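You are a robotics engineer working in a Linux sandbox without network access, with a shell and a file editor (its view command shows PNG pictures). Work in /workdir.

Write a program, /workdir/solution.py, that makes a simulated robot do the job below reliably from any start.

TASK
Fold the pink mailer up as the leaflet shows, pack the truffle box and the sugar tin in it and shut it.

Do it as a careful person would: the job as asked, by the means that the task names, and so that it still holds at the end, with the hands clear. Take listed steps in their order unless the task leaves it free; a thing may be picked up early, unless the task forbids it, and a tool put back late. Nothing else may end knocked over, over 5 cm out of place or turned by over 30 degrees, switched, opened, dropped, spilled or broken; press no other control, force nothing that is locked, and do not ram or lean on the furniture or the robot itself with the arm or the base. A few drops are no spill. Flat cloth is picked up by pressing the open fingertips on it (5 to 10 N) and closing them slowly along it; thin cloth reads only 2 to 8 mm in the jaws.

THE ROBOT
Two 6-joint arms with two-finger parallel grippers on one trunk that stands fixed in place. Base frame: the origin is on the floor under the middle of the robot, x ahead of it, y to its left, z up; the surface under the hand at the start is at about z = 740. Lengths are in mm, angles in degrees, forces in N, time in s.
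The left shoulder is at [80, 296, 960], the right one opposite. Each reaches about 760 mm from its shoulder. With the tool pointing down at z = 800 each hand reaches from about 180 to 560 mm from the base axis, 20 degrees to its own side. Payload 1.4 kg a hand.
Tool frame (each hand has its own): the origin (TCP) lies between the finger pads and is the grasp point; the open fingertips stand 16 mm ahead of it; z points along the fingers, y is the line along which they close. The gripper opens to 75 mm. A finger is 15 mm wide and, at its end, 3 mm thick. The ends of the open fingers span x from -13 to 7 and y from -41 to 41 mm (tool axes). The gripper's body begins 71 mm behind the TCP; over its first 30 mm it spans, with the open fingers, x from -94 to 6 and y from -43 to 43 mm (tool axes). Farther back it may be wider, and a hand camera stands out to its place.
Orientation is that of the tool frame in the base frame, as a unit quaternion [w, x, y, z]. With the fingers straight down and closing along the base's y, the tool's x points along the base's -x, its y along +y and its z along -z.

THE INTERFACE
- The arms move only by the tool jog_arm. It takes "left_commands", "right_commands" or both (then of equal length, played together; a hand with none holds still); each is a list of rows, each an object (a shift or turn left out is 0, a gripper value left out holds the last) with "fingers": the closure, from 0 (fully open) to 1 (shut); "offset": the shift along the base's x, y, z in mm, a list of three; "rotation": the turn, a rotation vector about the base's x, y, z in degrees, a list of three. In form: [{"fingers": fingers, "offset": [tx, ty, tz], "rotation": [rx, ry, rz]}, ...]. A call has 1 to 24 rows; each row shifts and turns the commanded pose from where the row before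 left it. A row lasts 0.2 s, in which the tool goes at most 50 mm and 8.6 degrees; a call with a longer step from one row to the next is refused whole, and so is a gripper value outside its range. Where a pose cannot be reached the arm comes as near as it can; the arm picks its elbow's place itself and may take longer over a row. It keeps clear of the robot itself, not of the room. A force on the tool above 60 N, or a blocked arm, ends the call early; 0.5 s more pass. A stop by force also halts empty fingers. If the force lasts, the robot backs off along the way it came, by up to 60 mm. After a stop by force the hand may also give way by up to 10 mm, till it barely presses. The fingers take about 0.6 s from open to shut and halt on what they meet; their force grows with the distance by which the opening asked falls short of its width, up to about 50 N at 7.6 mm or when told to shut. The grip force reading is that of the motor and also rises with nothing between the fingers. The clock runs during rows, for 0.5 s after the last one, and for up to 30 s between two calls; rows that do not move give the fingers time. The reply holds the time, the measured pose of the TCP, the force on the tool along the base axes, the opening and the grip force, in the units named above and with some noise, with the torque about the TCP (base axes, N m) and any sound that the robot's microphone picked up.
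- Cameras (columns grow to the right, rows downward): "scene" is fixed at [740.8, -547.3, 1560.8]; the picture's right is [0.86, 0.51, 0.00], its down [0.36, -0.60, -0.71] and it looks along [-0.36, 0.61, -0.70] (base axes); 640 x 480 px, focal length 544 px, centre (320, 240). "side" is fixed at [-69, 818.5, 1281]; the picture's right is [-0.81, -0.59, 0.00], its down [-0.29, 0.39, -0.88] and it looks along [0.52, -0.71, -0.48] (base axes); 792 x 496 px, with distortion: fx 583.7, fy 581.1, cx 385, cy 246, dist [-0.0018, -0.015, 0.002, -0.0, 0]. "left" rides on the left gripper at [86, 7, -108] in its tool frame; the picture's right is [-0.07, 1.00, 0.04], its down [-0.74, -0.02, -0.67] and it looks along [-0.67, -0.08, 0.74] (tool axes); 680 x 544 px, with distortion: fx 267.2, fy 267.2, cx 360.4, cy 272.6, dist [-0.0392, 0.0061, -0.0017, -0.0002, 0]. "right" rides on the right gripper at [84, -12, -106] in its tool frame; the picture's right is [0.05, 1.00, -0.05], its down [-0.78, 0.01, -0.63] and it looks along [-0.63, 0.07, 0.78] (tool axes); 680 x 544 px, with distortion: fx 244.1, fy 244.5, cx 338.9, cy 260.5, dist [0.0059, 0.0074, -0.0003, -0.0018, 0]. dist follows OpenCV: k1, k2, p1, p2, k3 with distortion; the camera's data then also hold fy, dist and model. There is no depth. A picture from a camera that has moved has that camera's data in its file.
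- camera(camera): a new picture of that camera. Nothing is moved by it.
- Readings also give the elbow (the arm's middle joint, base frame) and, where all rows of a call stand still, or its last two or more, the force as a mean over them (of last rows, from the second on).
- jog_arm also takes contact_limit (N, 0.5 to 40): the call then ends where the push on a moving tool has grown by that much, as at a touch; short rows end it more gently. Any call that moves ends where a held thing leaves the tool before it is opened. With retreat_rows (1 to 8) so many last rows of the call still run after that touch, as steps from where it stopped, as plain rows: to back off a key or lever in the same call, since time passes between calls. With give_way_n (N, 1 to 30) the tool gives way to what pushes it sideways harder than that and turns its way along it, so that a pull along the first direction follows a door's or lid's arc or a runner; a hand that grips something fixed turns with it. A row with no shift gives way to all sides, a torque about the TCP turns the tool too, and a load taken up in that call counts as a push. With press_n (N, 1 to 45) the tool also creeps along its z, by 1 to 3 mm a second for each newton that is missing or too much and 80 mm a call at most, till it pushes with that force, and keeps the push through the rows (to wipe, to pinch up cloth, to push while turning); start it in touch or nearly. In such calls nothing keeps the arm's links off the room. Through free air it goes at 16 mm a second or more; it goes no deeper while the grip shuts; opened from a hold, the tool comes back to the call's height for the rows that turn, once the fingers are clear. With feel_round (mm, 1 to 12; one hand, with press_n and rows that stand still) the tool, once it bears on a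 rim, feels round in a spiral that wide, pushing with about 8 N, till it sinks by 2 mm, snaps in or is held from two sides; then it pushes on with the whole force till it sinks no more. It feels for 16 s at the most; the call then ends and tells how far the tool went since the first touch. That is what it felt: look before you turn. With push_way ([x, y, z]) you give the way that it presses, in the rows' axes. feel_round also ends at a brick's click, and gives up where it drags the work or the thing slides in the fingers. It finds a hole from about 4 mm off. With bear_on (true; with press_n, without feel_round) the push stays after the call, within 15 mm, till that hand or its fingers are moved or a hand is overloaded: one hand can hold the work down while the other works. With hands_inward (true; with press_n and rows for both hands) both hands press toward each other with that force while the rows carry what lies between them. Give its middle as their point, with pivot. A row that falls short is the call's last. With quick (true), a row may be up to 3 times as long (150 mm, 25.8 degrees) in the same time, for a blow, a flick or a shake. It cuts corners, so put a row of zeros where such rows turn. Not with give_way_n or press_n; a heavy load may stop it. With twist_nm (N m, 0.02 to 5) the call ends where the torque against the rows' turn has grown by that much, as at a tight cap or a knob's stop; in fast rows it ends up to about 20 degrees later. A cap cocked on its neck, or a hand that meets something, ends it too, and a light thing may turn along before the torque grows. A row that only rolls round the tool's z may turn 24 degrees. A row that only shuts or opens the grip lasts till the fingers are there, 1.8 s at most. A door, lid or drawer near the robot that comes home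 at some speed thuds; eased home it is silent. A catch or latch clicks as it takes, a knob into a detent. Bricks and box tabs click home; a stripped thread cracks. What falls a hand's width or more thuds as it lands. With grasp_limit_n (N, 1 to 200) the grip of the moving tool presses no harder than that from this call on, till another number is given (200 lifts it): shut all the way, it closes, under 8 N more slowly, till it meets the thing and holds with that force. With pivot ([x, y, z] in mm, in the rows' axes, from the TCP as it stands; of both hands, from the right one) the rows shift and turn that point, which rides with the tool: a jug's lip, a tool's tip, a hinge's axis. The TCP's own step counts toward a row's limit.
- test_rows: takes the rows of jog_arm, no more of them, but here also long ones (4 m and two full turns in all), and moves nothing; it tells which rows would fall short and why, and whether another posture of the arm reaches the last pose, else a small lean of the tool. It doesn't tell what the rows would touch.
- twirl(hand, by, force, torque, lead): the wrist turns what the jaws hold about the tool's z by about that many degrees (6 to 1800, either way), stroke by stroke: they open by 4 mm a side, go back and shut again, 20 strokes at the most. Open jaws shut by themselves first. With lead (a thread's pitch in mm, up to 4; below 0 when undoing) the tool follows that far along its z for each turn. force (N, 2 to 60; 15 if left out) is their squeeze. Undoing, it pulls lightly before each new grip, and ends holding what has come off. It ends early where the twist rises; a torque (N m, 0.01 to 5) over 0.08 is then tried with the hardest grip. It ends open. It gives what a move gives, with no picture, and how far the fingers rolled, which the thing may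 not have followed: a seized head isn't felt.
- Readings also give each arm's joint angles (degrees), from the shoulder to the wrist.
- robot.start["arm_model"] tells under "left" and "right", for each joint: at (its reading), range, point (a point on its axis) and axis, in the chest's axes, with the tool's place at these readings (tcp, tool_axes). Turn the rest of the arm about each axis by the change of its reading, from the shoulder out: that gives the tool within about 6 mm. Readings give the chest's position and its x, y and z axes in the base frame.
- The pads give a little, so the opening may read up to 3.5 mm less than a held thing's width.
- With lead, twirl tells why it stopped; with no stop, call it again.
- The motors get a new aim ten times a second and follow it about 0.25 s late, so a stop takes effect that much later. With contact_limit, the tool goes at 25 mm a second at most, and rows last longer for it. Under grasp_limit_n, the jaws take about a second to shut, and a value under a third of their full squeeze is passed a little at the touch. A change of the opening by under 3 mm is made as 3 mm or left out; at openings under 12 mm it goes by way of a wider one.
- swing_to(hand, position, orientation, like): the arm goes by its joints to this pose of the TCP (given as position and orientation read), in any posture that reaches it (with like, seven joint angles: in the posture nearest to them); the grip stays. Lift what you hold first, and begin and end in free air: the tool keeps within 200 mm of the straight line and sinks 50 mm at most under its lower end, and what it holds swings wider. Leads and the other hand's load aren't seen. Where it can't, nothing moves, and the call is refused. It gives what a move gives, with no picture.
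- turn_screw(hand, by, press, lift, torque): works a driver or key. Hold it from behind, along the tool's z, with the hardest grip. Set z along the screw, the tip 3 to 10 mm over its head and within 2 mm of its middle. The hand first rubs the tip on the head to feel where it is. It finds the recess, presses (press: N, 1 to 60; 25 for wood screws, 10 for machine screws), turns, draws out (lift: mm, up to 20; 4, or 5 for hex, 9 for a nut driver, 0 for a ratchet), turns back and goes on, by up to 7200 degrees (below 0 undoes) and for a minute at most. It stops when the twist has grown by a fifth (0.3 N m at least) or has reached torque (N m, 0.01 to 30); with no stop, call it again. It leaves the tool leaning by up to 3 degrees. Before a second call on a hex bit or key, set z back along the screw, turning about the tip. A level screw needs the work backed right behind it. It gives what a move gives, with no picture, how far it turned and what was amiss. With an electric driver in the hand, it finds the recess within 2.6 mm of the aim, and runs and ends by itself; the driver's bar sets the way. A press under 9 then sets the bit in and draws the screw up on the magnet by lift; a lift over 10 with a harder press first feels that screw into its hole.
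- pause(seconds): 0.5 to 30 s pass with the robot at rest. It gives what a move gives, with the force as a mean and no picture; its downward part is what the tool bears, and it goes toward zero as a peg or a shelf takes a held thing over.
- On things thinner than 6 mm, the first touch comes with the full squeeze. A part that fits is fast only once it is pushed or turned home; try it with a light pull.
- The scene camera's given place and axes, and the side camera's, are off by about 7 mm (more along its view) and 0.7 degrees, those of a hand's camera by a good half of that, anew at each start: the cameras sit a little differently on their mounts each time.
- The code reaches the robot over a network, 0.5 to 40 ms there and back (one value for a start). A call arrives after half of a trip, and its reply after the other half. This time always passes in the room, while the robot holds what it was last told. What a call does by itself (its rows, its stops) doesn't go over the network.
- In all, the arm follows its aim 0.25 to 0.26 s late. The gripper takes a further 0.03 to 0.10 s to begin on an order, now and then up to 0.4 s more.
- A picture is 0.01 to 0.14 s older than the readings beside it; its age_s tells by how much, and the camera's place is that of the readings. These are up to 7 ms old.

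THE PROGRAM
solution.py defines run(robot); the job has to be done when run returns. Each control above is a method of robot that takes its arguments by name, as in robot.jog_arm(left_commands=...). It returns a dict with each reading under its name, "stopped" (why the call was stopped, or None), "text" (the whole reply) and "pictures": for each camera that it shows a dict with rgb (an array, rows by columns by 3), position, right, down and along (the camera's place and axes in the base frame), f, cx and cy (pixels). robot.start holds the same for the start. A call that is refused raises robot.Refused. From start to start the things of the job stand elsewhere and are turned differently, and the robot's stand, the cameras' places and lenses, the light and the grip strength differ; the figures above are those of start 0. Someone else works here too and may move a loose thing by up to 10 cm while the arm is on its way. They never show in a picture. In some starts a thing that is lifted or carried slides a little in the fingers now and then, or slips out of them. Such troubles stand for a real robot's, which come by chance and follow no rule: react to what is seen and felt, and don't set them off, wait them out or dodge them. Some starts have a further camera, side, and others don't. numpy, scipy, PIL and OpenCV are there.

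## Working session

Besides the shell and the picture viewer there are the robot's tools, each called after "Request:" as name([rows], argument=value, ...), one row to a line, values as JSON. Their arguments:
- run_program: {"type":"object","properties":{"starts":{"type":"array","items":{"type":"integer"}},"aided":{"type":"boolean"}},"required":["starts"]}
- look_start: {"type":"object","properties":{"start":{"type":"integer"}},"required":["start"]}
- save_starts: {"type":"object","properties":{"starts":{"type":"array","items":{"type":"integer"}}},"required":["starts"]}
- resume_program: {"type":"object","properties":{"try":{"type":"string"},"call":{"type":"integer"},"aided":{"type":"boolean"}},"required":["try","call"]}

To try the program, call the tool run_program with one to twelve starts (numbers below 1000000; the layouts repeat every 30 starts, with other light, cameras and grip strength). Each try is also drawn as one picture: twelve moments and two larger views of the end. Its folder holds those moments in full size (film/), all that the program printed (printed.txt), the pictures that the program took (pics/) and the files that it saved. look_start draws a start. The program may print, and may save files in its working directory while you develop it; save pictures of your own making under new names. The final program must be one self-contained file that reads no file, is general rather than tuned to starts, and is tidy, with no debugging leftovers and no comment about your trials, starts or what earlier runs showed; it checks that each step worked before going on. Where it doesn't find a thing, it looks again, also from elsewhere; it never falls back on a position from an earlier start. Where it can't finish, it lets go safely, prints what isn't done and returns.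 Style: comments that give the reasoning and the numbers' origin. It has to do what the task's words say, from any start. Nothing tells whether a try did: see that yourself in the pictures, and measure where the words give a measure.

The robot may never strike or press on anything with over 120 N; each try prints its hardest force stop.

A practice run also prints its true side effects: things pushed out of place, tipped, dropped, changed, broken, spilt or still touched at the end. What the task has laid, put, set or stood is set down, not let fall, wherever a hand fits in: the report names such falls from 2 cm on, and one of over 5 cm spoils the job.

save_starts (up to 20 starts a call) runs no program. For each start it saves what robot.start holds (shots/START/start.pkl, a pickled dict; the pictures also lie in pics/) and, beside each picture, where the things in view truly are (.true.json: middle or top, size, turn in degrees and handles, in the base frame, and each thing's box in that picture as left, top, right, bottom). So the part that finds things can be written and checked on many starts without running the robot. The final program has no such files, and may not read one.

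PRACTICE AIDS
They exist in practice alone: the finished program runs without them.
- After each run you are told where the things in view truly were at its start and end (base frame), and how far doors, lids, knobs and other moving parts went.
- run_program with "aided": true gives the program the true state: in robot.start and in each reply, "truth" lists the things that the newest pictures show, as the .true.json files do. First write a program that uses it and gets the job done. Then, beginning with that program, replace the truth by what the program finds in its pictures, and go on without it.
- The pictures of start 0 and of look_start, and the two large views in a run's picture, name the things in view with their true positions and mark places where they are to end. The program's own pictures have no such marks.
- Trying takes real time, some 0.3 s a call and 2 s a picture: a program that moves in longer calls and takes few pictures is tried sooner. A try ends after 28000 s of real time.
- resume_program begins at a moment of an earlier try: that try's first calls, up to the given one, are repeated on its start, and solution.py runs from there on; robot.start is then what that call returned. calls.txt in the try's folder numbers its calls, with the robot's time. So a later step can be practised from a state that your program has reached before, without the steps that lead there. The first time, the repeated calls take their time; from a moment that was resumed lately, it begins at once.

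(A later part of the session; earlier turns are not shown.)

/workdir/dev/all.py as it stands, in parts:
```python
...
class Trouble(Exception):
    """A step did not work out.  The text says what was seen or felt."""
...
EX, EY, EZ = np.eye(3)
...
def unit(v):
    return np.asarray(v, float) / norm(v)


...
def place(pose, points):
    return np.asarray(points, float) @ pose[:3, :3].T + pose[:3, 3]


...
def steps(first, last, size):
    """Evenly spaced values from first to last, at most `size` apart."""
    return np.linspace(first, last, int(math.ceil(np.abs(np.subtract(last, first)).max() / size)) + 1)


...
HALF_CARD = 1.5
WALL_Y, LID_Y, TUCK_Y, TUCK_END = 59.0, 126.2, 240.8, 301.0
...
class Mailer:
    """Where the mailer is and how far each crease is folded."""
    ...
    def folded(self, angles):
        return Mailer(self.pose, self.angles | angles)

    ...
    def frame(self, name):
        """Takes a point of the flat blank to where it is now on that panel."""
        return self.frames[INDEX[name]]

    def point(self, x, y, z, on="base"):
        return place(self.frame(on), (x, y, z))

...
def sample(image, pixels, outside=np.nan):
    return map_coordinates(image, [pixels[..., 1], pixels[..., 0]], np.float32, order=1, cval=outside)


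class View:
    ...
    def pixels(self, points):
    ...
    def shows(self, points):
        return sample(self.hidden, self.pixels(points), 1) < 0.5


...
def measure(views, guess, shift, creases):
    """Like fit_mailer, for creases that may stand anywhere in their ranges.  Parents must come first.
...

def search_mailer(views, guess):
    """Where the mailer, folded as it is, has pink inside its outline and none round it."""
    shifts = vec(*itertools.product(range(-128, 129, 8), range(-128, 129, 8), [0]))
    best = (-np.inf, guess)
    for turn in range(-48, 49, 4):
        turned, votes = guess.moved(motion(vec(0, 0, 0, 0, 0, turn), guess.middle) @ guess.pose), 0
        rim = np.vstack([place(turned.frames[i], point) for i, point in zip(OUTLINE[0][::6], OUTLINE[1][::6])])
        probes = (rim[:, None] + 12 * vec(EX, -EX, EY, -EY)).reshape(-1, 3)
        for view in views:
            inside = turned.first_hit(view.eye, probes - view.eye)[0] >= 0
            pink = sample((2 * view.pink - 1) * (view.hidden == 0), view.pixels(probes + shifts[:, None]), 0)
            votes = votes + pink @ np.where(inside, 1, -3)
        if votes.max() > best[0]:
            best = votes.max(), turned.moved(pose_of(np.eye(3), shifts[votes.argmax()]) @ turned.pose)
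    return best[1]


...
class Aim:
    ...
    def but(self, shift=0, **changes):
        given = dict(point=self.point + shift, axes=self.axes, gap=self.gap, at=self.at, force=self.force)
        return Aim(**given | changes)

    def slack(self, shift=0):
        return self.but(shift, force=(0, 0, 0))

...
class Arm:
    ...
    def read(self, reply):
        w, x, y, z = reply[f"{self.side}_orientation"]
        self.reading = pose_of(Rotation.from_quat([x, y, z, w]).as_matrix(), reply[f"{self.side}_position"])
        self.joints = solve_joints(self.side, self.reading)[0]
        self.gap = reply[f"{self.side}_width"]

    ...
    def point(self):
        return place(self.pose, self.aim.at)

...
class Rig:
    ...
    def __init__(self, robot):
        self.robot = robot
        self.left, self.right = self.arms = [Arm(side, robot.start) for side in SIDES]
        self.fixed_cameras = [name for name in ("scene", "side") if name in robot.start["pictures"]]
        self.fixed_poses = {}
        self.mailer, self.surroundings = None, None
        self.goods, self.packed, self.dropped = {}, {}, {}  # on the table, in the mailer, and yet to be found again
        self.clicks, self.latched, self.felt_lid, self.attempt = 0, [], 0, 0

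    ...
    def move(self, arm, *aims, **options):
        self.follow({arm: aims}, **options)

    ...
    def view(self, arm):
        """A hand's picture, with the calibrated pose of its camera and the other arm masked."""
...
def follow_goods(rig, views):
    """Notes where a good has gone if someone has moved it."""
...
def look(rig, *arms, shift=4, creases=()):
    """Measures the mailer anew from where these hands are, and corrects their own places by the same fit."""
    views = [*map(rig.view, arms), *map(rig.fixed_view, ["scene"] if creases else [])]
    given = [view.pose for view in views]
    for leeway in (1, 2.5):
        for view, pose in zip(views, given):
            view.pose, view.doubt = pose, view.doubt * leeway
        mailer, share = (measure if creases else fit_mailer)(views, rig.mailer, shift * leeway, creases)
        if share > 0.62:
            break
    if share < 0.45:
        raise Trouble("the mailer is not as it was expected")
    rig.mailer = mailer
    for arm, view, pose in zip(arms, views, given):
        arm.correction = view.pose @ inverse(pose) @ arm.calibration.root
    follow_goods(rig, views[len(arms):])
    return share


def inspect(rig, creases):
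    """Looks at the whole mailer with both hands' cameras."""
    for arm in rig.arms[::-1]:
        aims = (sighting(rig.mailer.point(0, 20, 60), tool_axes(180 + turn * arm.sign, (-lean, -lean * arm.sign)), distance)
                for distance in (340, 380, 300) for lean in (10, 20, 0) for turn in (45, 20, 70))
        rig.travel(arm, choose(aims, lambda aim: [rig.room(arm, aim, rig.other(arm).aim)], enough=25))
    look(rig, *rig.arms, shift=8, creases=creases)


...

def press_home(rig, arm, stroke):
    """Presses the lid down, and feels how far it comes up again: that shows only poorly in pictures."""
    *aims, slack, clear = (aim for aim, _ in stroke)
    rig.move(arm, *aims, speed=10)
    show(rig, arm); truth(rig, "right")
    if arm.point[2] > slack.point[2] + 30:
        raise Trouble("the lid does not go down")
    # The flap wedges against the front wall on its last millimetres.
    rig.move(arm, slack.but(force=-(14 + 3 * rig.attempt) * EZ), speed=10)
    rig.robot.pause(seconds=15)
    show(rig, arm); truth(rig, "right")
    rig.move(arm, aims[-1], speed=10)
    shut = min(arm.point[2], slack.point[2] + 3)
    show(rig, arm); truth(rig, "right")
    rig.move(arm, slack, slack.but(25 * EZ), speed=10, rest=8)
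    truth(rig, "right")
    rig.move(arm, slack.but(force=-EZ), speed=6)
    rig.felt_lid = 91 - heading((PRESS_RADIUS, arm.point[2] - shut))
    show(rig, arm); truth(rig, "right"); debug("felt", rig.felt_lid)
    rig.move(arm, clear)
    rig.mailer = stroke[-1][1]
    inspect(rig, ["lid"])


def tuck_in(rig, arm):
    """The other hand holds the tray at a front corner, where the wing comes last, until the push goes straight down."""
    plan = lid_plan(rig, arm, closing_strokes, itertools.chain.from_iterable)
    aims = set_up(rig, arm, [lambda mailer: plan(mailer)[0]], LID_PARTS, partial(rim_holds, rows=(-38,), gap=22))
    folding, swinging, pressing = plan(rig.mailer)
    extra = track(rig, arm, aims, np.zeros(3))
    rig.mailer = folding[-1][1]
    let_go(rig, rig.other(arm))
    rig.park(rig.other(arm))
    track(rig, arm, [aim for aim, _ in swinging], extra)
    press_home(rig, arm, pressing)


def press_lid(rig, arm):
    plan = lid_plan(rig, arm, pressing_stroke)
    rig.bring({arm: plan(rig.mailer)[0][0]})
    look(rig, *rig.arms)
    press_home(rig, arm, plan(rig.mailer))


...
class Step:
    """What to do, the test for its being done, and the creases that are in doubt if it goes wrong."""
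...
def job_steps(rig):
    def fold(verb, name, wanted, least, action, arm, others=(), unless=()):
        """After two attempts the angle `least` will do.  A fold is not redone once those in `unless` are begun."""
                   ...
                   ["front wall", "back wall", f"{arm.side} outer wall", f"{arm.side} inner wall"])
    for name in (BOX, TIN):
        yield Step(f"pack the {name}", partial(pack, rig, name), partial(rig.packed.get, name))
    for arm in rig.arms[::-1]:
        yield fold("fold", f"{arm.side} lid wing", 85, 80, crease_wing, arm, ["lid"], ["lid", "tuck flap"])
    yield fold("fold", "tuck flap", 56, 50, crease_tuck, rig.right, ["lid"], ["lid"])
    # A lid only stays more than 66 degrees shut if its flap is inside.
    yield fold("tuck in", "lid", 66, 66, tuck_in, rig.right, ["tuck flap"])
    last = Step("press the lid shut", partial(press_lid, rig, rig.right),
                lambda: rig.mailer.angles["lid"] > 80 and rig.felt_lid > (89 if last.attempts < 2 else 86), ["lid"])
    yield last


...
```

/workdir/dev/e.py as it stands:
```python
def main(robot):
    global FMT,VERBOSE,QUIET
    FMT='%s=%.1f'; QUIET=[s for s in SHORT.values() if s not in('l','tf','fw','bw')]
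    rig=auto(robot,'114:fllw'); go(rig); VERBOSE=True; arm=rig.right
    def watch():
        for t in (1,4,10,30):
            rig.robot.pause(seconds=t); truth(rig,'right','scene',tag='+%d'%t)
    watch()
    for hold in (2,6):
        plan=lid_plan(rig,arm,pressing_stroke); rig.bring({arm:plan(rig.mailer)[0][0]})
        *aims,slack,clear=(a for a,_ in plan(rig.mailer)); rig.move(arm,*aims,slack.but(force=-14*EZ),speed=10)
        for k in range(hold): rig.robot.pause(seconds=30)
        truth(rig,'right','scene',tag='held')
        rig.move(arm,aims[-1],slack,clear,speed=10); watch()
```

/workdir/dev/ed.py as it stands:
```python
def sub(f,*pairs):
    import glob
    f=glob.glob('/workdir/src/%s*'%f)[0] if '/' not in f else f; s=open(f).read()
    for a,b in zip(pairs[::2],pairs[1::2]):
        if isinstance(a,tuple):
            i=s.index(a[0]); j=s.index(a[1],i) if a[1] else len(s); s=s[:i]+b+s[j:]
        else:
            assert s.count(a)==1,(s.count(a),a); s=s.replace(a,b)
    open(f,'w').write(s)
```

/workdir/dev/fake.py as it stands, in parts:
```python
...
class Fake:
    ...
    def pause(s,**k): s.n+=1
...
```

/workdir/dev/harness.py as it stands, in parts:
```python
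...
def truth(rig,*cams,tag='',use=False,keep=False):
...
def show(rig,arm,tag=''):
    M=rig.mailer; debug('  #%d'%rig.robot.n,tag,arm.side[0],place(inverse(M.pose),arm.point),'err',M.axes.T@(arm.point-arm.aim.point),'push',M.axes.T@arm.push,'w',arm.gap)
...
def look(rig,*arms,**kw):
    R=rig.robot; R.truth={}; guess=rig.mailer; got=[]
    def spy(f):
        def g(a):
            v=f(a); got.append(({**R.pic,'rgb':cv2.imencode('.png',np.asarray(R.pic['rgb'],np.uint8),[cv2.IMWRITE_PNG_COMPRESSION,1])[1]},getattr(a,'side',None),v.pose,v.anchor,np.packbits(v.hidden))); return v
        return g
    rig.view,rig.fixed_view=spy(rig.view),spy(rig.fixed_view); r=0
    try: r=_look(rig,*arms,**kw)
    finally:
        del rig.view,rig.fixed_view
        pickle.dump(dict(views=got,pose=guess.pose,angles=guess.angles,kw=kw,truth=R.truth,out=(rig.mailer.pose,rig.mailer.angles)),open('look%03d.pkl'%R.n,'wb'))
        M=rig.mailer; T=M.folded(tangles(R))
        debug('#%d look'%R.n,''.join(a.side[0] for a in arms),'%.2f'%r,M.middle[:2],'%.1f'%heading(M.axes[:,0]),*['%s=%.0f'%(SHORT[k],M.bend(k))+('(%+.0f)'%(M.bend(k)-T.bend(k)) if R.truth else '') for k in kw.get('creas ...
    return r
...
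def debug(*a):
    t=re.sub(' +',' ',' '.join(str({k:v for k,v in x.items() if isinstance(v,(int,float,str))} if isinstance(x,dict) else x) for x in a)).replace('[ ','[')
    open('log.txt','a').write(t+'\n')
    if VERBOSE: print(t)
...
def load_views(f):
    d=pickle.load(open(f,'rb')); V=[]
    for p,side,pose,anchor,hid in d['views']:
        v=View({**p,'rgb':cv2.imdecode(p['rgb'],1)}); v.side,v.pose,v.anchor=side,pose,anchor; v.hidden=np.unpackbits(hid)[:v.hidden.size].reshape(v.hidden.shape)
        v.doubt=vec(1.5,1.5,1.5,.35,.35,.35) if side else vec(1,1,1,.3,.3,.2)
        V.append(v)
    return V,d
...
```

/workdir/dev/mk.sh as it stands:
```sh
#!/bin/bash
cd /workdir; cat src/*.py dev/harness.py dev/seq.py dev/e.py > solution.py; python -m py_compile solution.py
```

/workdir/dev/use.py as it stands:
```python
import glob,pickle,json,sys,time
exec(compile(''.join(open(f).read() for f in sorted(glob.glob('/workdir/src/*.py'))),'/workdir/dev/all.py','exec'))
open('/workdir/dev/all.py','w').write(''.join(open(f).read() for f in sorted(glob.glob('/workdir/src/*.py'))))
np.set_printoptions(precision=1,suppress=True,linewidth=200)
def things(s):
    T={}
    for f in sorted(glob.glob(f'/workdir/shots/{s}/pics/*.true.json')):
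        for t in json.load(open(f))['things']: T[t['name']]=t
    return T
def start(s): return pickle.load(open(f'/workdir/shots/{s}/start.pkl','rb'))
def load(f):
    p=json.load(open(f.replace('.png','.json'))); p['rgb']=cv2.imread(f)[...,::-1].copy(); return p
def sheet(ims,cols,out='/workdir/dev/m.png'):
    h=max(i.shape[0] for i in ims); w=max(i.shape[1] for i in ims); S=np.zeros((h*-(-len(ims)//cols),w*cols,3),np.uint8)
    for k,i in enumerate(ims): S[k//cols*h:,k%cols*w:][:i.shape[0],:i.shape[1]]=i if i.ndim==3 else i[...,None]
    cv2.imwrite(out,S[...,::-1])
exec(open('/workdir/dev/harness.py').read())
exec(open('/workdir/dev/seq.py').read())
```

View /workdir/dev/m.png

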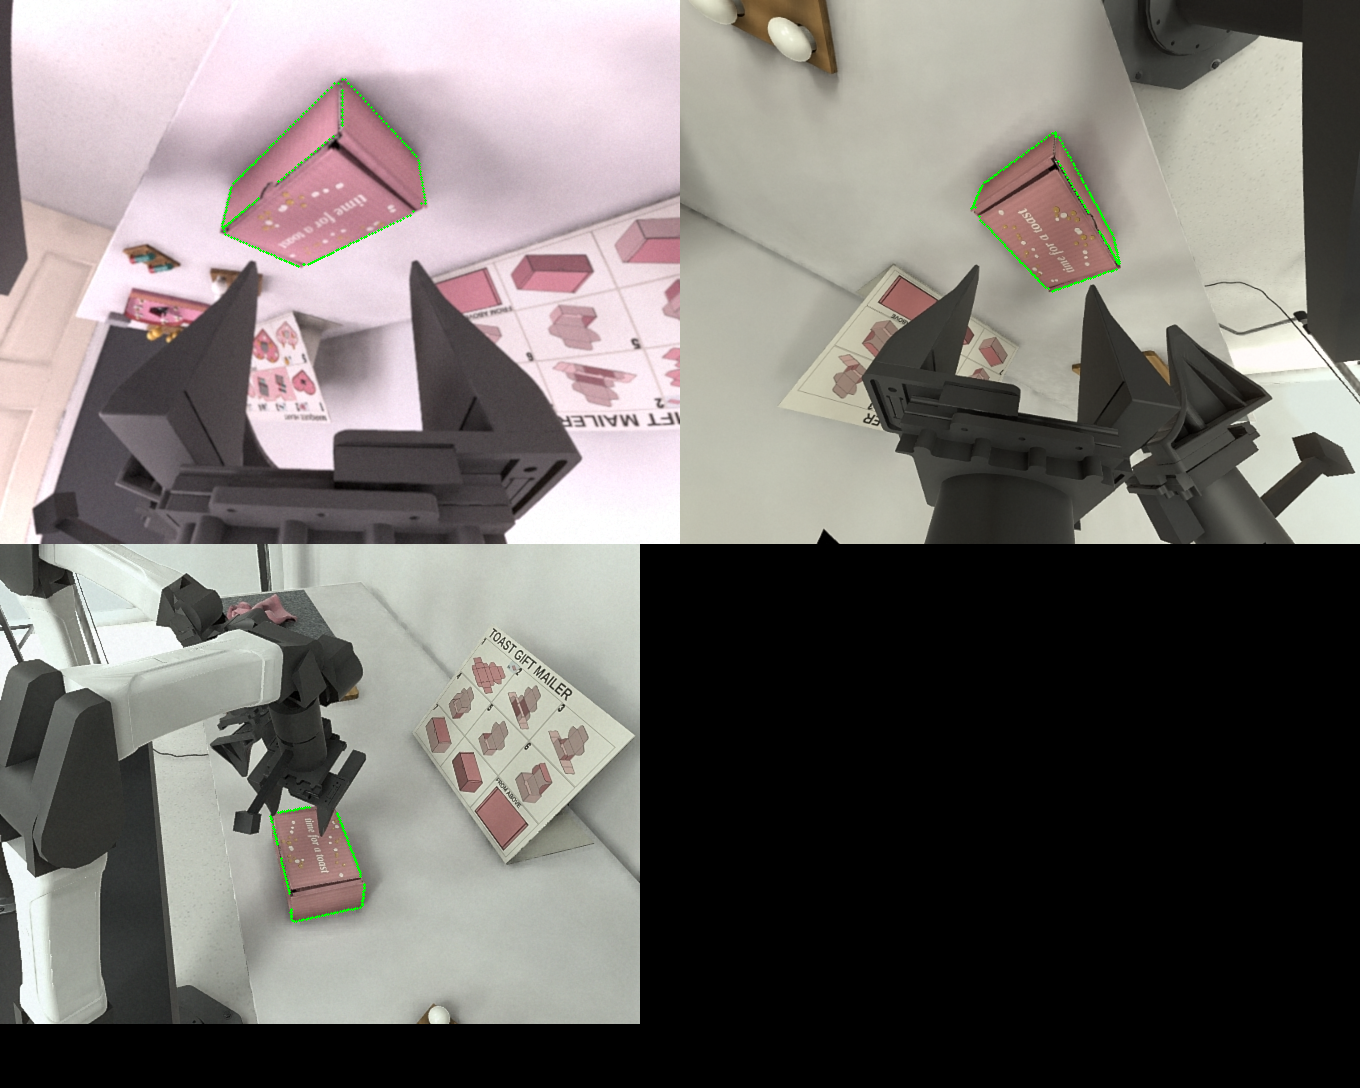

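```bash
cd /workdir/dev; cat > t1.py <<'E'
from use import *
def lid_angle(views, mailer):
    flat = np.dstack([*np.mgrid[-75:75, LID_Y + 8:TUCK_Y - 8], np.full((150, 99), -HALF_CARD)])
    def likeness(angle):
        points = place(mailer.folded({"lid": angle}).frame("lid"), flat)
        shades = [sample(view.rgb[..., 1], view.pixels(points), 0) for view in views]
        prints = [(shade - cv2.blur(shade, (15, 15))) * view.shows(points) for view, shade in zip(views, shades)]
        return unit(prints[0].ravel() + 1e-9) @ unit(prints[1].ravel() + 1e-9)
    return max((likeness(angle), angle) for angle in steps(40, 95, 0.5))
for d in sorted(glob.glob('/workdir/runs/11[2-6]*/log.txt')):
    if 'felt' not in open(d).read(): continue
    f=sorted(glob.glob(d[:-7]+'look*.pkl'))[-1]; V,D=load_views(f)
    M,s=measure(V,Mailer(D['pose'],D['angles']),8,['lid']); t=time.time()
    print(f[14:],'%.1f'%M.angles['lid'],D['truth'].get('pink mailer lid',{}).get('now'),D['truth'].get('pink mailer back wall',{}).get('now'),['%.2f %.1f'%lid_angle([V[i],V[j]],M) for i,j in((0,1),(0,2),(1,2))],'%.1f'%(time.time()-t))
E
python t1.py
```

```text
112_start0/look557.pkl 89.9 91.3 None ['0.91 92.5', '0.93 92.5', '0.94 92.0'] 1.2
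112_start10/look610.pkl 89.0 91.5 None ['0.89 92.5', '0.90 92.5', '0.87 93.0'] 1.3
112_start11/look600.pkl 92.6 91.4 None ['0.90 92.5', '0.83 93.0', '0.90 93.5'] 1.3
112_start2/look576.pkl 92.5 90.8 None ['0.93 92.0', '0.14 92.5', '0.19 95.0'] 1.3
112_start8/look710.pkl 57.4 55.1 91.0 ['0.26 57.0', '0.11 57.5', '0.55 57.0'] 1.3
113_start12/look594.pkl 92.6 91.5 None ['0.91 92.5', '0.92 92.5', '0.95 92.0'] 1.3
113_start14/look563.pkl 92.4 91.5 None ['0.88 92.5', '0.69 92.5', '0.74 92.5'] 1.3
114_start8/look549.pkl 92.5 85.9 None ['0.89 87.0', '0.83 87.0', '0.89 87.5'] 1.3
116_start8/look549.pkl 92.4 90.5 None ['0.89 91.5', '0.85 92.0', '0.91 93.5'] 1.3
```

```bash
cd /workdir/dev; cat > p.py <<'E'
from ed import sub
sub('c_','def search_mailer(views, guess):','''def lid_by_print(views, mailer):
    """A lid that is nearly shut hardly changes the outline.  This is the angle at which the print on it looks
    most alike in two views, after that likeness (up to 1)."""
    flat = np.stack(np.broadcast_arrays(*np.ogrid[-75:75, LID_Y + 8:TUCK_Y - 8], -HALF_CARD), -1)

    def likeness(angle):
        points = place(mailer.folded({"lid": angle}).frame("lid"), flat)
        shades = [sample(view.rgb[..., 1], view.pixels(points), 0) for view in views]
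        prints = [(shade - cv2.blur(shade, (15, 15))) * view.shows(points) for view, shade in zip(views, shades)]
        return np.dot(*(unit(detail.ravel() + 1e-9) for detail in prints))

    return max((likeness(angle), angle) for angle in steps(66, 94, 0.5))


def search_mailer(views, guess):''')
sub('g_','''    follow_goods(rig, views[len(arms):])
    return share
''','''    follow_goods(rig, views[len(arms):])
    debug("share %.2f" % share) if share < 0.62 else 0
    return views[:len(arms)]
''','''corrects their own places by the same fit."""''','''corrects their own places by the same fit.
    Gives their views."""''',
'''    look(rig, *rig.arms, shift=8, creases=creases)
''','''    views = look(rig, *rig.arms, shift=8, creases=creases)
    if "lid" in creases:
        likeness, angle = lid_by_print(views, rig.mailer)
        debug("felt", "%.2f" % likeness, angle)
        if likeness > 0.6:
            rig.mailer = rig.mailer.folded({"lid": angle, "tuck flap": 180 - angle})
''')
sub('e_','self.clicks, self.latched, self.felt_lid, self.attempt = 0, [], 0, 0','self.clicks, self.latched, self.attempt = 0, [], 0')
sub('k_',('def press_home','def tuck_in'),'''def press_home(rig, arm, stroke, minutes):
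    """Only the tuck flap's friction keeps the lid shut, so the lid is held down until its crease has slackened."""
    *aims, slack, clear = (aim for aim, _ in stroke)
    rig.move(arm, *aims, speed=10)
    show(rig, arm); truth(rig, "right")
    if arm.point[2] > slack.point[2] + 30:
        raise Trouble("the lid does not go down")
    # The flap wedges against the front wall on its last millimetres.
    rig.move(arm, slack.but(force=-(14 + 3 * rig.attempt) * EZ), speed=10)
    for _ in range(2 * minutes):
        rig.robot.pause(seconds=30)
    show(rig, arm); truth(rig, "right")
    rig.move(arm, aims[-1], slack, clear, speed=10)
    rig.mailer = stroke[-1][1]
    inspect(rig, ["lid", "tuck flap"])


''','press_home(rig, arm, pressing)','press_home(rig, arm, pressing, 1)','press_home(rig, arm, plan(rig.mailer))','press_home(rig, arm, plan(rig.mailer), 3)')
sub('m_','''    last = Step("press the lid shut", partial(press_lid, rig, rig.right),
                lambda: rig.mailer.angles["lid"] > 80 and rig.felt_lid > (89 if last.attempts < 2 else 86), ["lid"])
    yield last
''','''    yield fold("press home", "lid", 90, 86, press_lid, rig.right, ["tuck flap"])
''')
sub('/workdir/dev/harness.py',"'%.2f'%r,M.middle","M.middle")
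E
python p.py; echo 'def main(robot): go(Rig(Wrap(robot)))' > e.py; ./mk.sh; cat > t1.py <<'E'
from use import *
for d in sorted(glob.glob('/workdir/runs/11[2-6]*/log.txt')):
    if 'felt' not in open(d).read(): continue
    f=sorted(glob.glob(d[:-7]+'look*.pkl'))[-1]; V,D=load_views(f)
    M,s=measure(V,Mailer(D['pose'],D['angles']),8,['lid','tuck flap']); t=time.time()
    print(f[14:],'%.2f %.1f %.1f'%(s,M.angles['lid'],M.angles['tuck flap']),D['truth'].get('pink mailer lid',{}).get('now'),D['truth'].get('pink mailer tuck flap',{}).get('now'),'%.2f %.1f'%lid_by_print(V[:2],M))
E
python t1.py; cat ../src/j1_goods.py
```

```text
112_start0/look557.pkl 0.97 89.9 90.0 91.3 88.3 0.91 92.5
112_start10/look610.pkl 0.97 90.2 85.5 91.5 88.1 0.88 92.5
112_start11/look600.pkl 0.94 92.7 84.0 91.4 88.2 0.90 92.5
112_start2/look576.pkl 0.96 92.5 90.0 90.8 88.9 0.93 92.0
112_start8/look710.pkl 0.87 58.1 43.0 55.1 48.3 0.01 85.0
113_start12/look594.pkl 0.96 92.7 84.0 91.5 88.1 0.91 92.5
113_start14/look563.pkl 0.96 92.4 90.0 91.5 88.1 0.88 92.5
114_start8/look549.pkl 0.91 92.4 83.9 85.9 93.5 0.88 87.0
116_start8/look549.pkl 0.95 92.4 84.0 90.5 89.1 0.89 91.5
# ------------------------------------------------------------------------------------------------
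# Handling the goods.
# ------------------------------------------------------------------------------------------------

GRIP_FORCE = {BOX: 10, TIN: 14}  # gentle, and still ten times their weight


def nearest_arms(rig, point):
    return sorted(rig.arms, key=lambda arm: norm(arm_root(arm.side) - point))


def seek(rig, name, near):
    """Looks for a good with all cameras, and then from above the table, part by part."""
    rig.park(*rig.arms)
    views = rig.all_views()
    targets = [vec(x, y, rig.table) for y in (330, -330, 0) for x in (380, 600)]
    targets.sort(key=lambda target: norm(target - near))
    while not (good := find_good(views, name, rig.table)):
        if not targets:
            raise Trouble(f"the {name} is not to be seen")
        target = targets.pop(0)
        arm = nearest_arms(rig, target)[0]
        homeward = heading(arm_root(arm.side) - target)
        rig.bring({arm: sighting(target, tool_axes(homeward, 10 * vec(cos(homeward), sin(homeward))), 330)})
        views = [rig.view(arm)]
    rig.goods[name] = good


def grips(rig, good):
    """Ways to take a good across its width, with the fingertips 3 mm off the table.  The hand is best pitched
    by 22 degrees, as it has to be in the tray."""
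    for tilt in (0,) if good.name == TIN else (0, 7, -7, 13, -13):
        for arm, pitch in itertools.product(nearest_arms(rig, good.middle), (22, 30, 14, 38)):
            homeward, lengthwise = heading(arm_root(arm.side) - good.middle), heading(good.pose[:, 0])
            for toward in homeward + vec(0, 25, -25, 50, -50, 80, -80) if good.name == TIN else (lengthwise, lengthwise + 180):
                axes = rot_z(toward) @ rot_x(tilt) @ tool_axes(0, (pitch, 0))
                height = max(12.5 + 30 * sin(abs(tilt)), good.size[2] / 2)
                yield arm, Aim((*good.middle[:2], rig.table + height), axes, min(OPEN, good.size[1] + 24), PAD)


def pull_nearer(rig, good):
    """Draws a good that no hand can take toward the robot, with the fingertips on its top."""
    arm = nearest_arms(rig, rig.goods.pop(good.name).middle)[0]
    homeward = heading(arm_root(arm.side) - good.middle)
    ways = [90 * vec(cos(homeward + turn), sin(homeward + turn), 0) for turn in (0, 25, -25, 50, -50, 80, -80)]

    def room_of(option):
        press, way = option
        for share in (0.5, 1):
            corners = good.corners + share * way
            yield min(rig.surroundings.distance(corners).min(), rig.mailer.distance(corners).min(),
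                      rig.surroundings.inside(corners).min()) - 10 * share
        yield from (rig.room(arm, aim) for aim in (press.slack(30 * EZ), press.but(way)))

    press, way = choose(itertools.product(presses(rig, arm, place(good.pose, good.size[2] * EZ), 3.5, 24), ways), room_of)
    rig.bring({arm: press.slack(30 * EZ)})
    rig.move(arm, press.slack(), press, press.but(way), press.slack(way), press.slack(way + 40 * EZ), speed=10)
    rig.goods[good.name] = good.carried(pose_of(np.eye(3), way))


def pick_up(rig, name):
    """Takes a good from the table and gives the arm that has it.  It is sought anew just above it,
    since someone may have moved it."""
    def hover(arm, grip):
        if norm(change_between(arm.aim.pose, grip.but(50 * EZ).pose)) > 30:
            rig.bring({arm: grip.but(50 * EZ)})

    for _ in range(8):
        good = rig.goods[name]
        try:
            arm, grip = choose(grips(rig, good), lambda way: (rig.room(way[0], way[1].but(up * EZ), touching=[name]) for up in (0, 50)))
        except Trouble:
            pull_nearer(rig, good)
            continue
        hover(arm, grip)
        seen = find_good([rig.view(arm)], name, rig.table)
        debug(name, good.middle, seen and seen.middle, seen and seen.size)
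        if not seen:
            seek(rig, name, good.middle)
        seen = rig.goods[name] = seen or rig.goods[name]
        turn = wrap(2 * (heading(seen.pose[:, 0]) - heading(good.pose[:, 0]))) / 2 * (name == BOX)
        if norm(seen.middle - good.middle) > 12 or abs(turn) > 8:
            continue
        grip = grip.but(point=(*seen.middle[:2], grip.point[2]), axes=rot_z(turn) @ grip.axes)
        hover(arm, grip)
        rig.move(arm, grip.but(35 * EZ), grip, speed=12)
        show(rig, arm)
        if arm.point[2] < grip.point[2] + 8:  # or else a finger has landed on something
            rig.move(arm, grip.but(gap=0), rest=6, grasp_limit_n=GRIP_FORCE[name])
            debug("width", arm.gap)
            if abs(arm.gap - seen.size[1]) < 8:
                size = seen.size * (arm.gap + 1) / seen.size[1]
                arm.load, arm.taken_at = Good(name, size, inverse(arm.pose) @ rig.goods.pop(name).pose), grip.but(gap=arm.gap)
                rig.move(arm, arm.taken_at.but(25 * EZ), speed=15)
                return arm
        rig.move(arm, grip, grip, grip.but(50 * EZ), grasp_limit_n=200)
    raise Trouble(f"the {name} could not be picked up")


def is_held(arm):
    return abs(arm.gap - arm.load.size[1]) < 8


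def check_load(rig, arm):
    """Measures how a good sits in the jaws now.  It may have slid along the pads, or out of them."""
    if not is_held(arm):
        raise Trouble(f"the {arm.load.name} has slipped out of the jaws")
    view, centred = rig.view(arm), pose_of(np.eye(3), -arm.load.middle[1] * EY)
    guess = arm.load.carried(arm.pose @ centred)
    fits = [fit_good(view, outline, guess, vec(8, 1, 3, 1, 4, 1, 0.02)) for outline in blobs(view, guess.name)
            if norm(outline.mean(0) - view.pixels(guess.middle)) < 80]
    good, miss = min([*fits, (guess, 0.05)], key=lambda fit: fit[1])
    debug("load", arm.load.middle, place(inverse(arm.pose), good.middle), miss)
    arm.load = good.carried(inverse(arm.pose))


def release(rig, arm, among, *aims):
    among[arm.load.name], arm.load = arm.load.carried(arm.pose), None
    rig.move(arm, *aims, speed=15, grasp_limit_n=200)


def set_down(rig, arm, grip):
    rig.bring({arm: grip.but(25 * EZ)})
    rig.move(arm, grip.but(force=-1.5 * EZ), speed=12)
    free = grip.but(gap=min(OPEN, grip.gap + 20))
    release(rig, arm, rig.goods, free, free, free.but(50 * EZ))


def find_dropped(rig, good):
    """A good has slipped out of the jaws.  If that was over the tray and it shows in there, it is packed."""
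    inside = [pixel for view in map(rig.view, rig.arms) for outline in blobs(view, good.name)
              for pixel in view.on_level(outline, rig.table + 20)
              if PANEL["base"].beyond(place(inverse(rig.mailer.pose), pixel)) < -10 and cv2.contourArea(outline) > 200]
    if len(rig.latched) == 2 and inside and PANEL["base"].beyond(place(inverse(rig.mailer.pose), good.middle)) < 30:
        rig.packed[good.name] = good
    else:
        seek(rig, good.name, good.middle)


def set_aside(rig, name, taken):
    """Moves a good to a free place near the robot, away from the points `taken`."""
    arm = pick_up(rig, name)
    check_load(rig, arm)
    grip = arm.taken_at
    good = arm.load.carried(grip.pose)
    taken = np.vstack([taken, *(other.corners for other in rig.goods.values())])
    spots = sorted((vec(x, -y * arm.sign, good.middle[2]) for x in range(260, 660, 20) for y in range(200, 560, 20)),
                   key=lambda spot: norm(spot[:2] - (430, -330 * arm.sign)))
    moves = (motion(np.r_[spot - good.middle, 0, 0, turn], good.middle) for spot in spots for turn in (0, 30, -30, 60, -60))

    def room_of(move):
        corners = place(move, good.corners)
        yield min(cdist(corners[:, :2], taken[:, :2]).min() - 14, rig.surroundings.distance(corners).min() - 18,
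                  rig.surroundings.inside(corners).min() - 25)
        yield from (rig.room(arm, grip.carried(move).but(up * EZ)) for up in (0, 50))

    set_down(rig, arm, grip.carried(choose(moves, room_of, enough=12)))


def box_stroke(mailer, arm, pitch):
    """The hand leans out of the lid's way, sets the box down and pushes it against the back wall."""
    tilt, (_, width, height) = 17, arm.load.size

    def stage(y, z, gap, at=arm.load.middle, pitch=pitch, tilt=tilt, force=(0, 0, 0)):
        axes = mailer.axes @ rot_x(tilt) @ tool_axes(90 - 90 * arm.sign, (pitch * arm.sign, 0))
        return Aim(mailer.point(0, y, z), axes, gap, at, mailer.way(*force)), mailer

    down, face = HALF_CARD + (width * sin(tilt) + height * cos(tilt)) / 2, WALL_Y - HALF_CARD - width
    pushing = partial(stage, gap=0, at=TIP, pitch=16, tilt=14)
    return [stage(-8, 112, width), stage(6, 75, width), stage(18, down + 8, width), stage(18, down, width, force=(0, 0, -1.5)),
            stage(15, down, width + 16), stage(8, down + 32, width + 16),
            pushing(-18, 45), pushing(-20, 12), pushing(face - 4, 10, force=(0, 2, 0)), pushing(-8, 14), pushing(-20, 100)]


def tin_stroke(mailer, arm, pitch, box_width):
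    """The tin goes down along the front wall.  Once it has settled it is slid back to the box, which leaves
    room for the tuck flap."""
    width, _, height = arm.load.size

    def stage(y, z, gap, force=(0, 0, 0)):
        axes = mailer.axes @ tool_axes(-90, (0, -pitch))
        return Aim(mailer.point(16 * arm.sign, y, z), axes, gap, arm.load.middle, mailer.way(*force)), mailer

    down, front = HALF_CARD + height / 2, HALF_CARD - WALL_Y + width / 2 + 1
    back = min(WALL_Y - box_width - width / 2, -18)
    return [stage(-22, 112, width), stage(-22, 56, width), stage(front, 46, width), stage(front, down, width, (0, 0, -1.5)),
            stage(front + 2, down, width + 14), stage(front + 2, down, width), stage(back, down, width, (0, 1.2, 0)),
            stage(back, down, width + 14), stage(-24, 100, width + 14)]


def pack(rig, name):
    arm = pick_up(rig, name)
    pitch = -math.degrees(math.asin(arm.aim.axes[2, 0]))
    if name == BOX:
        plans = [partial(box_stroke, arm=arm, pitch=pitch + change) for change in (0, -6, 6)]
    else:
        plans = [partial(tin_stroke, arm=arm, pitch=pitch, box_width=rig.packed[BOX].size[1]) for pitch in (22, 25, 19)]
    aims = set_up(rig, arm, plans, [], rim_holds)
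    correction = arm.correction
    check_load(rig, arm)
    arm.correction = correction
    aims = [aim.but(at=arm.load.middle) if aim.gap else aim for aim in aims]
    rig.move(arm, *aims[:4], speed=12)
    show(rig, arm); truth(rig, arm.side)
    release(rig, arm, rig.packed, aims[4], aims[4])
    truth(rig, arm.side)
    if name == TIN:
        rig.move(arm, aims[5].but(gap=0), rest=5, grasp_limit_n=GRIP_FORCE[TIN])
        rig.move(arm, aims[6].but(gap=0), speed=5, rest=1)
        show(rig, arm)
        rig.move(arm, aims[7], *aims[7:], speed=15, grasp_limit_n=200)
    else:
        rig.move(arm, *aims[5:-2], speed=10, rest=2)
        show(rig, arm)
        rig.move(arm, *aims[-2:], speed=20)
    finish_stroke(rig, arm, {})
```

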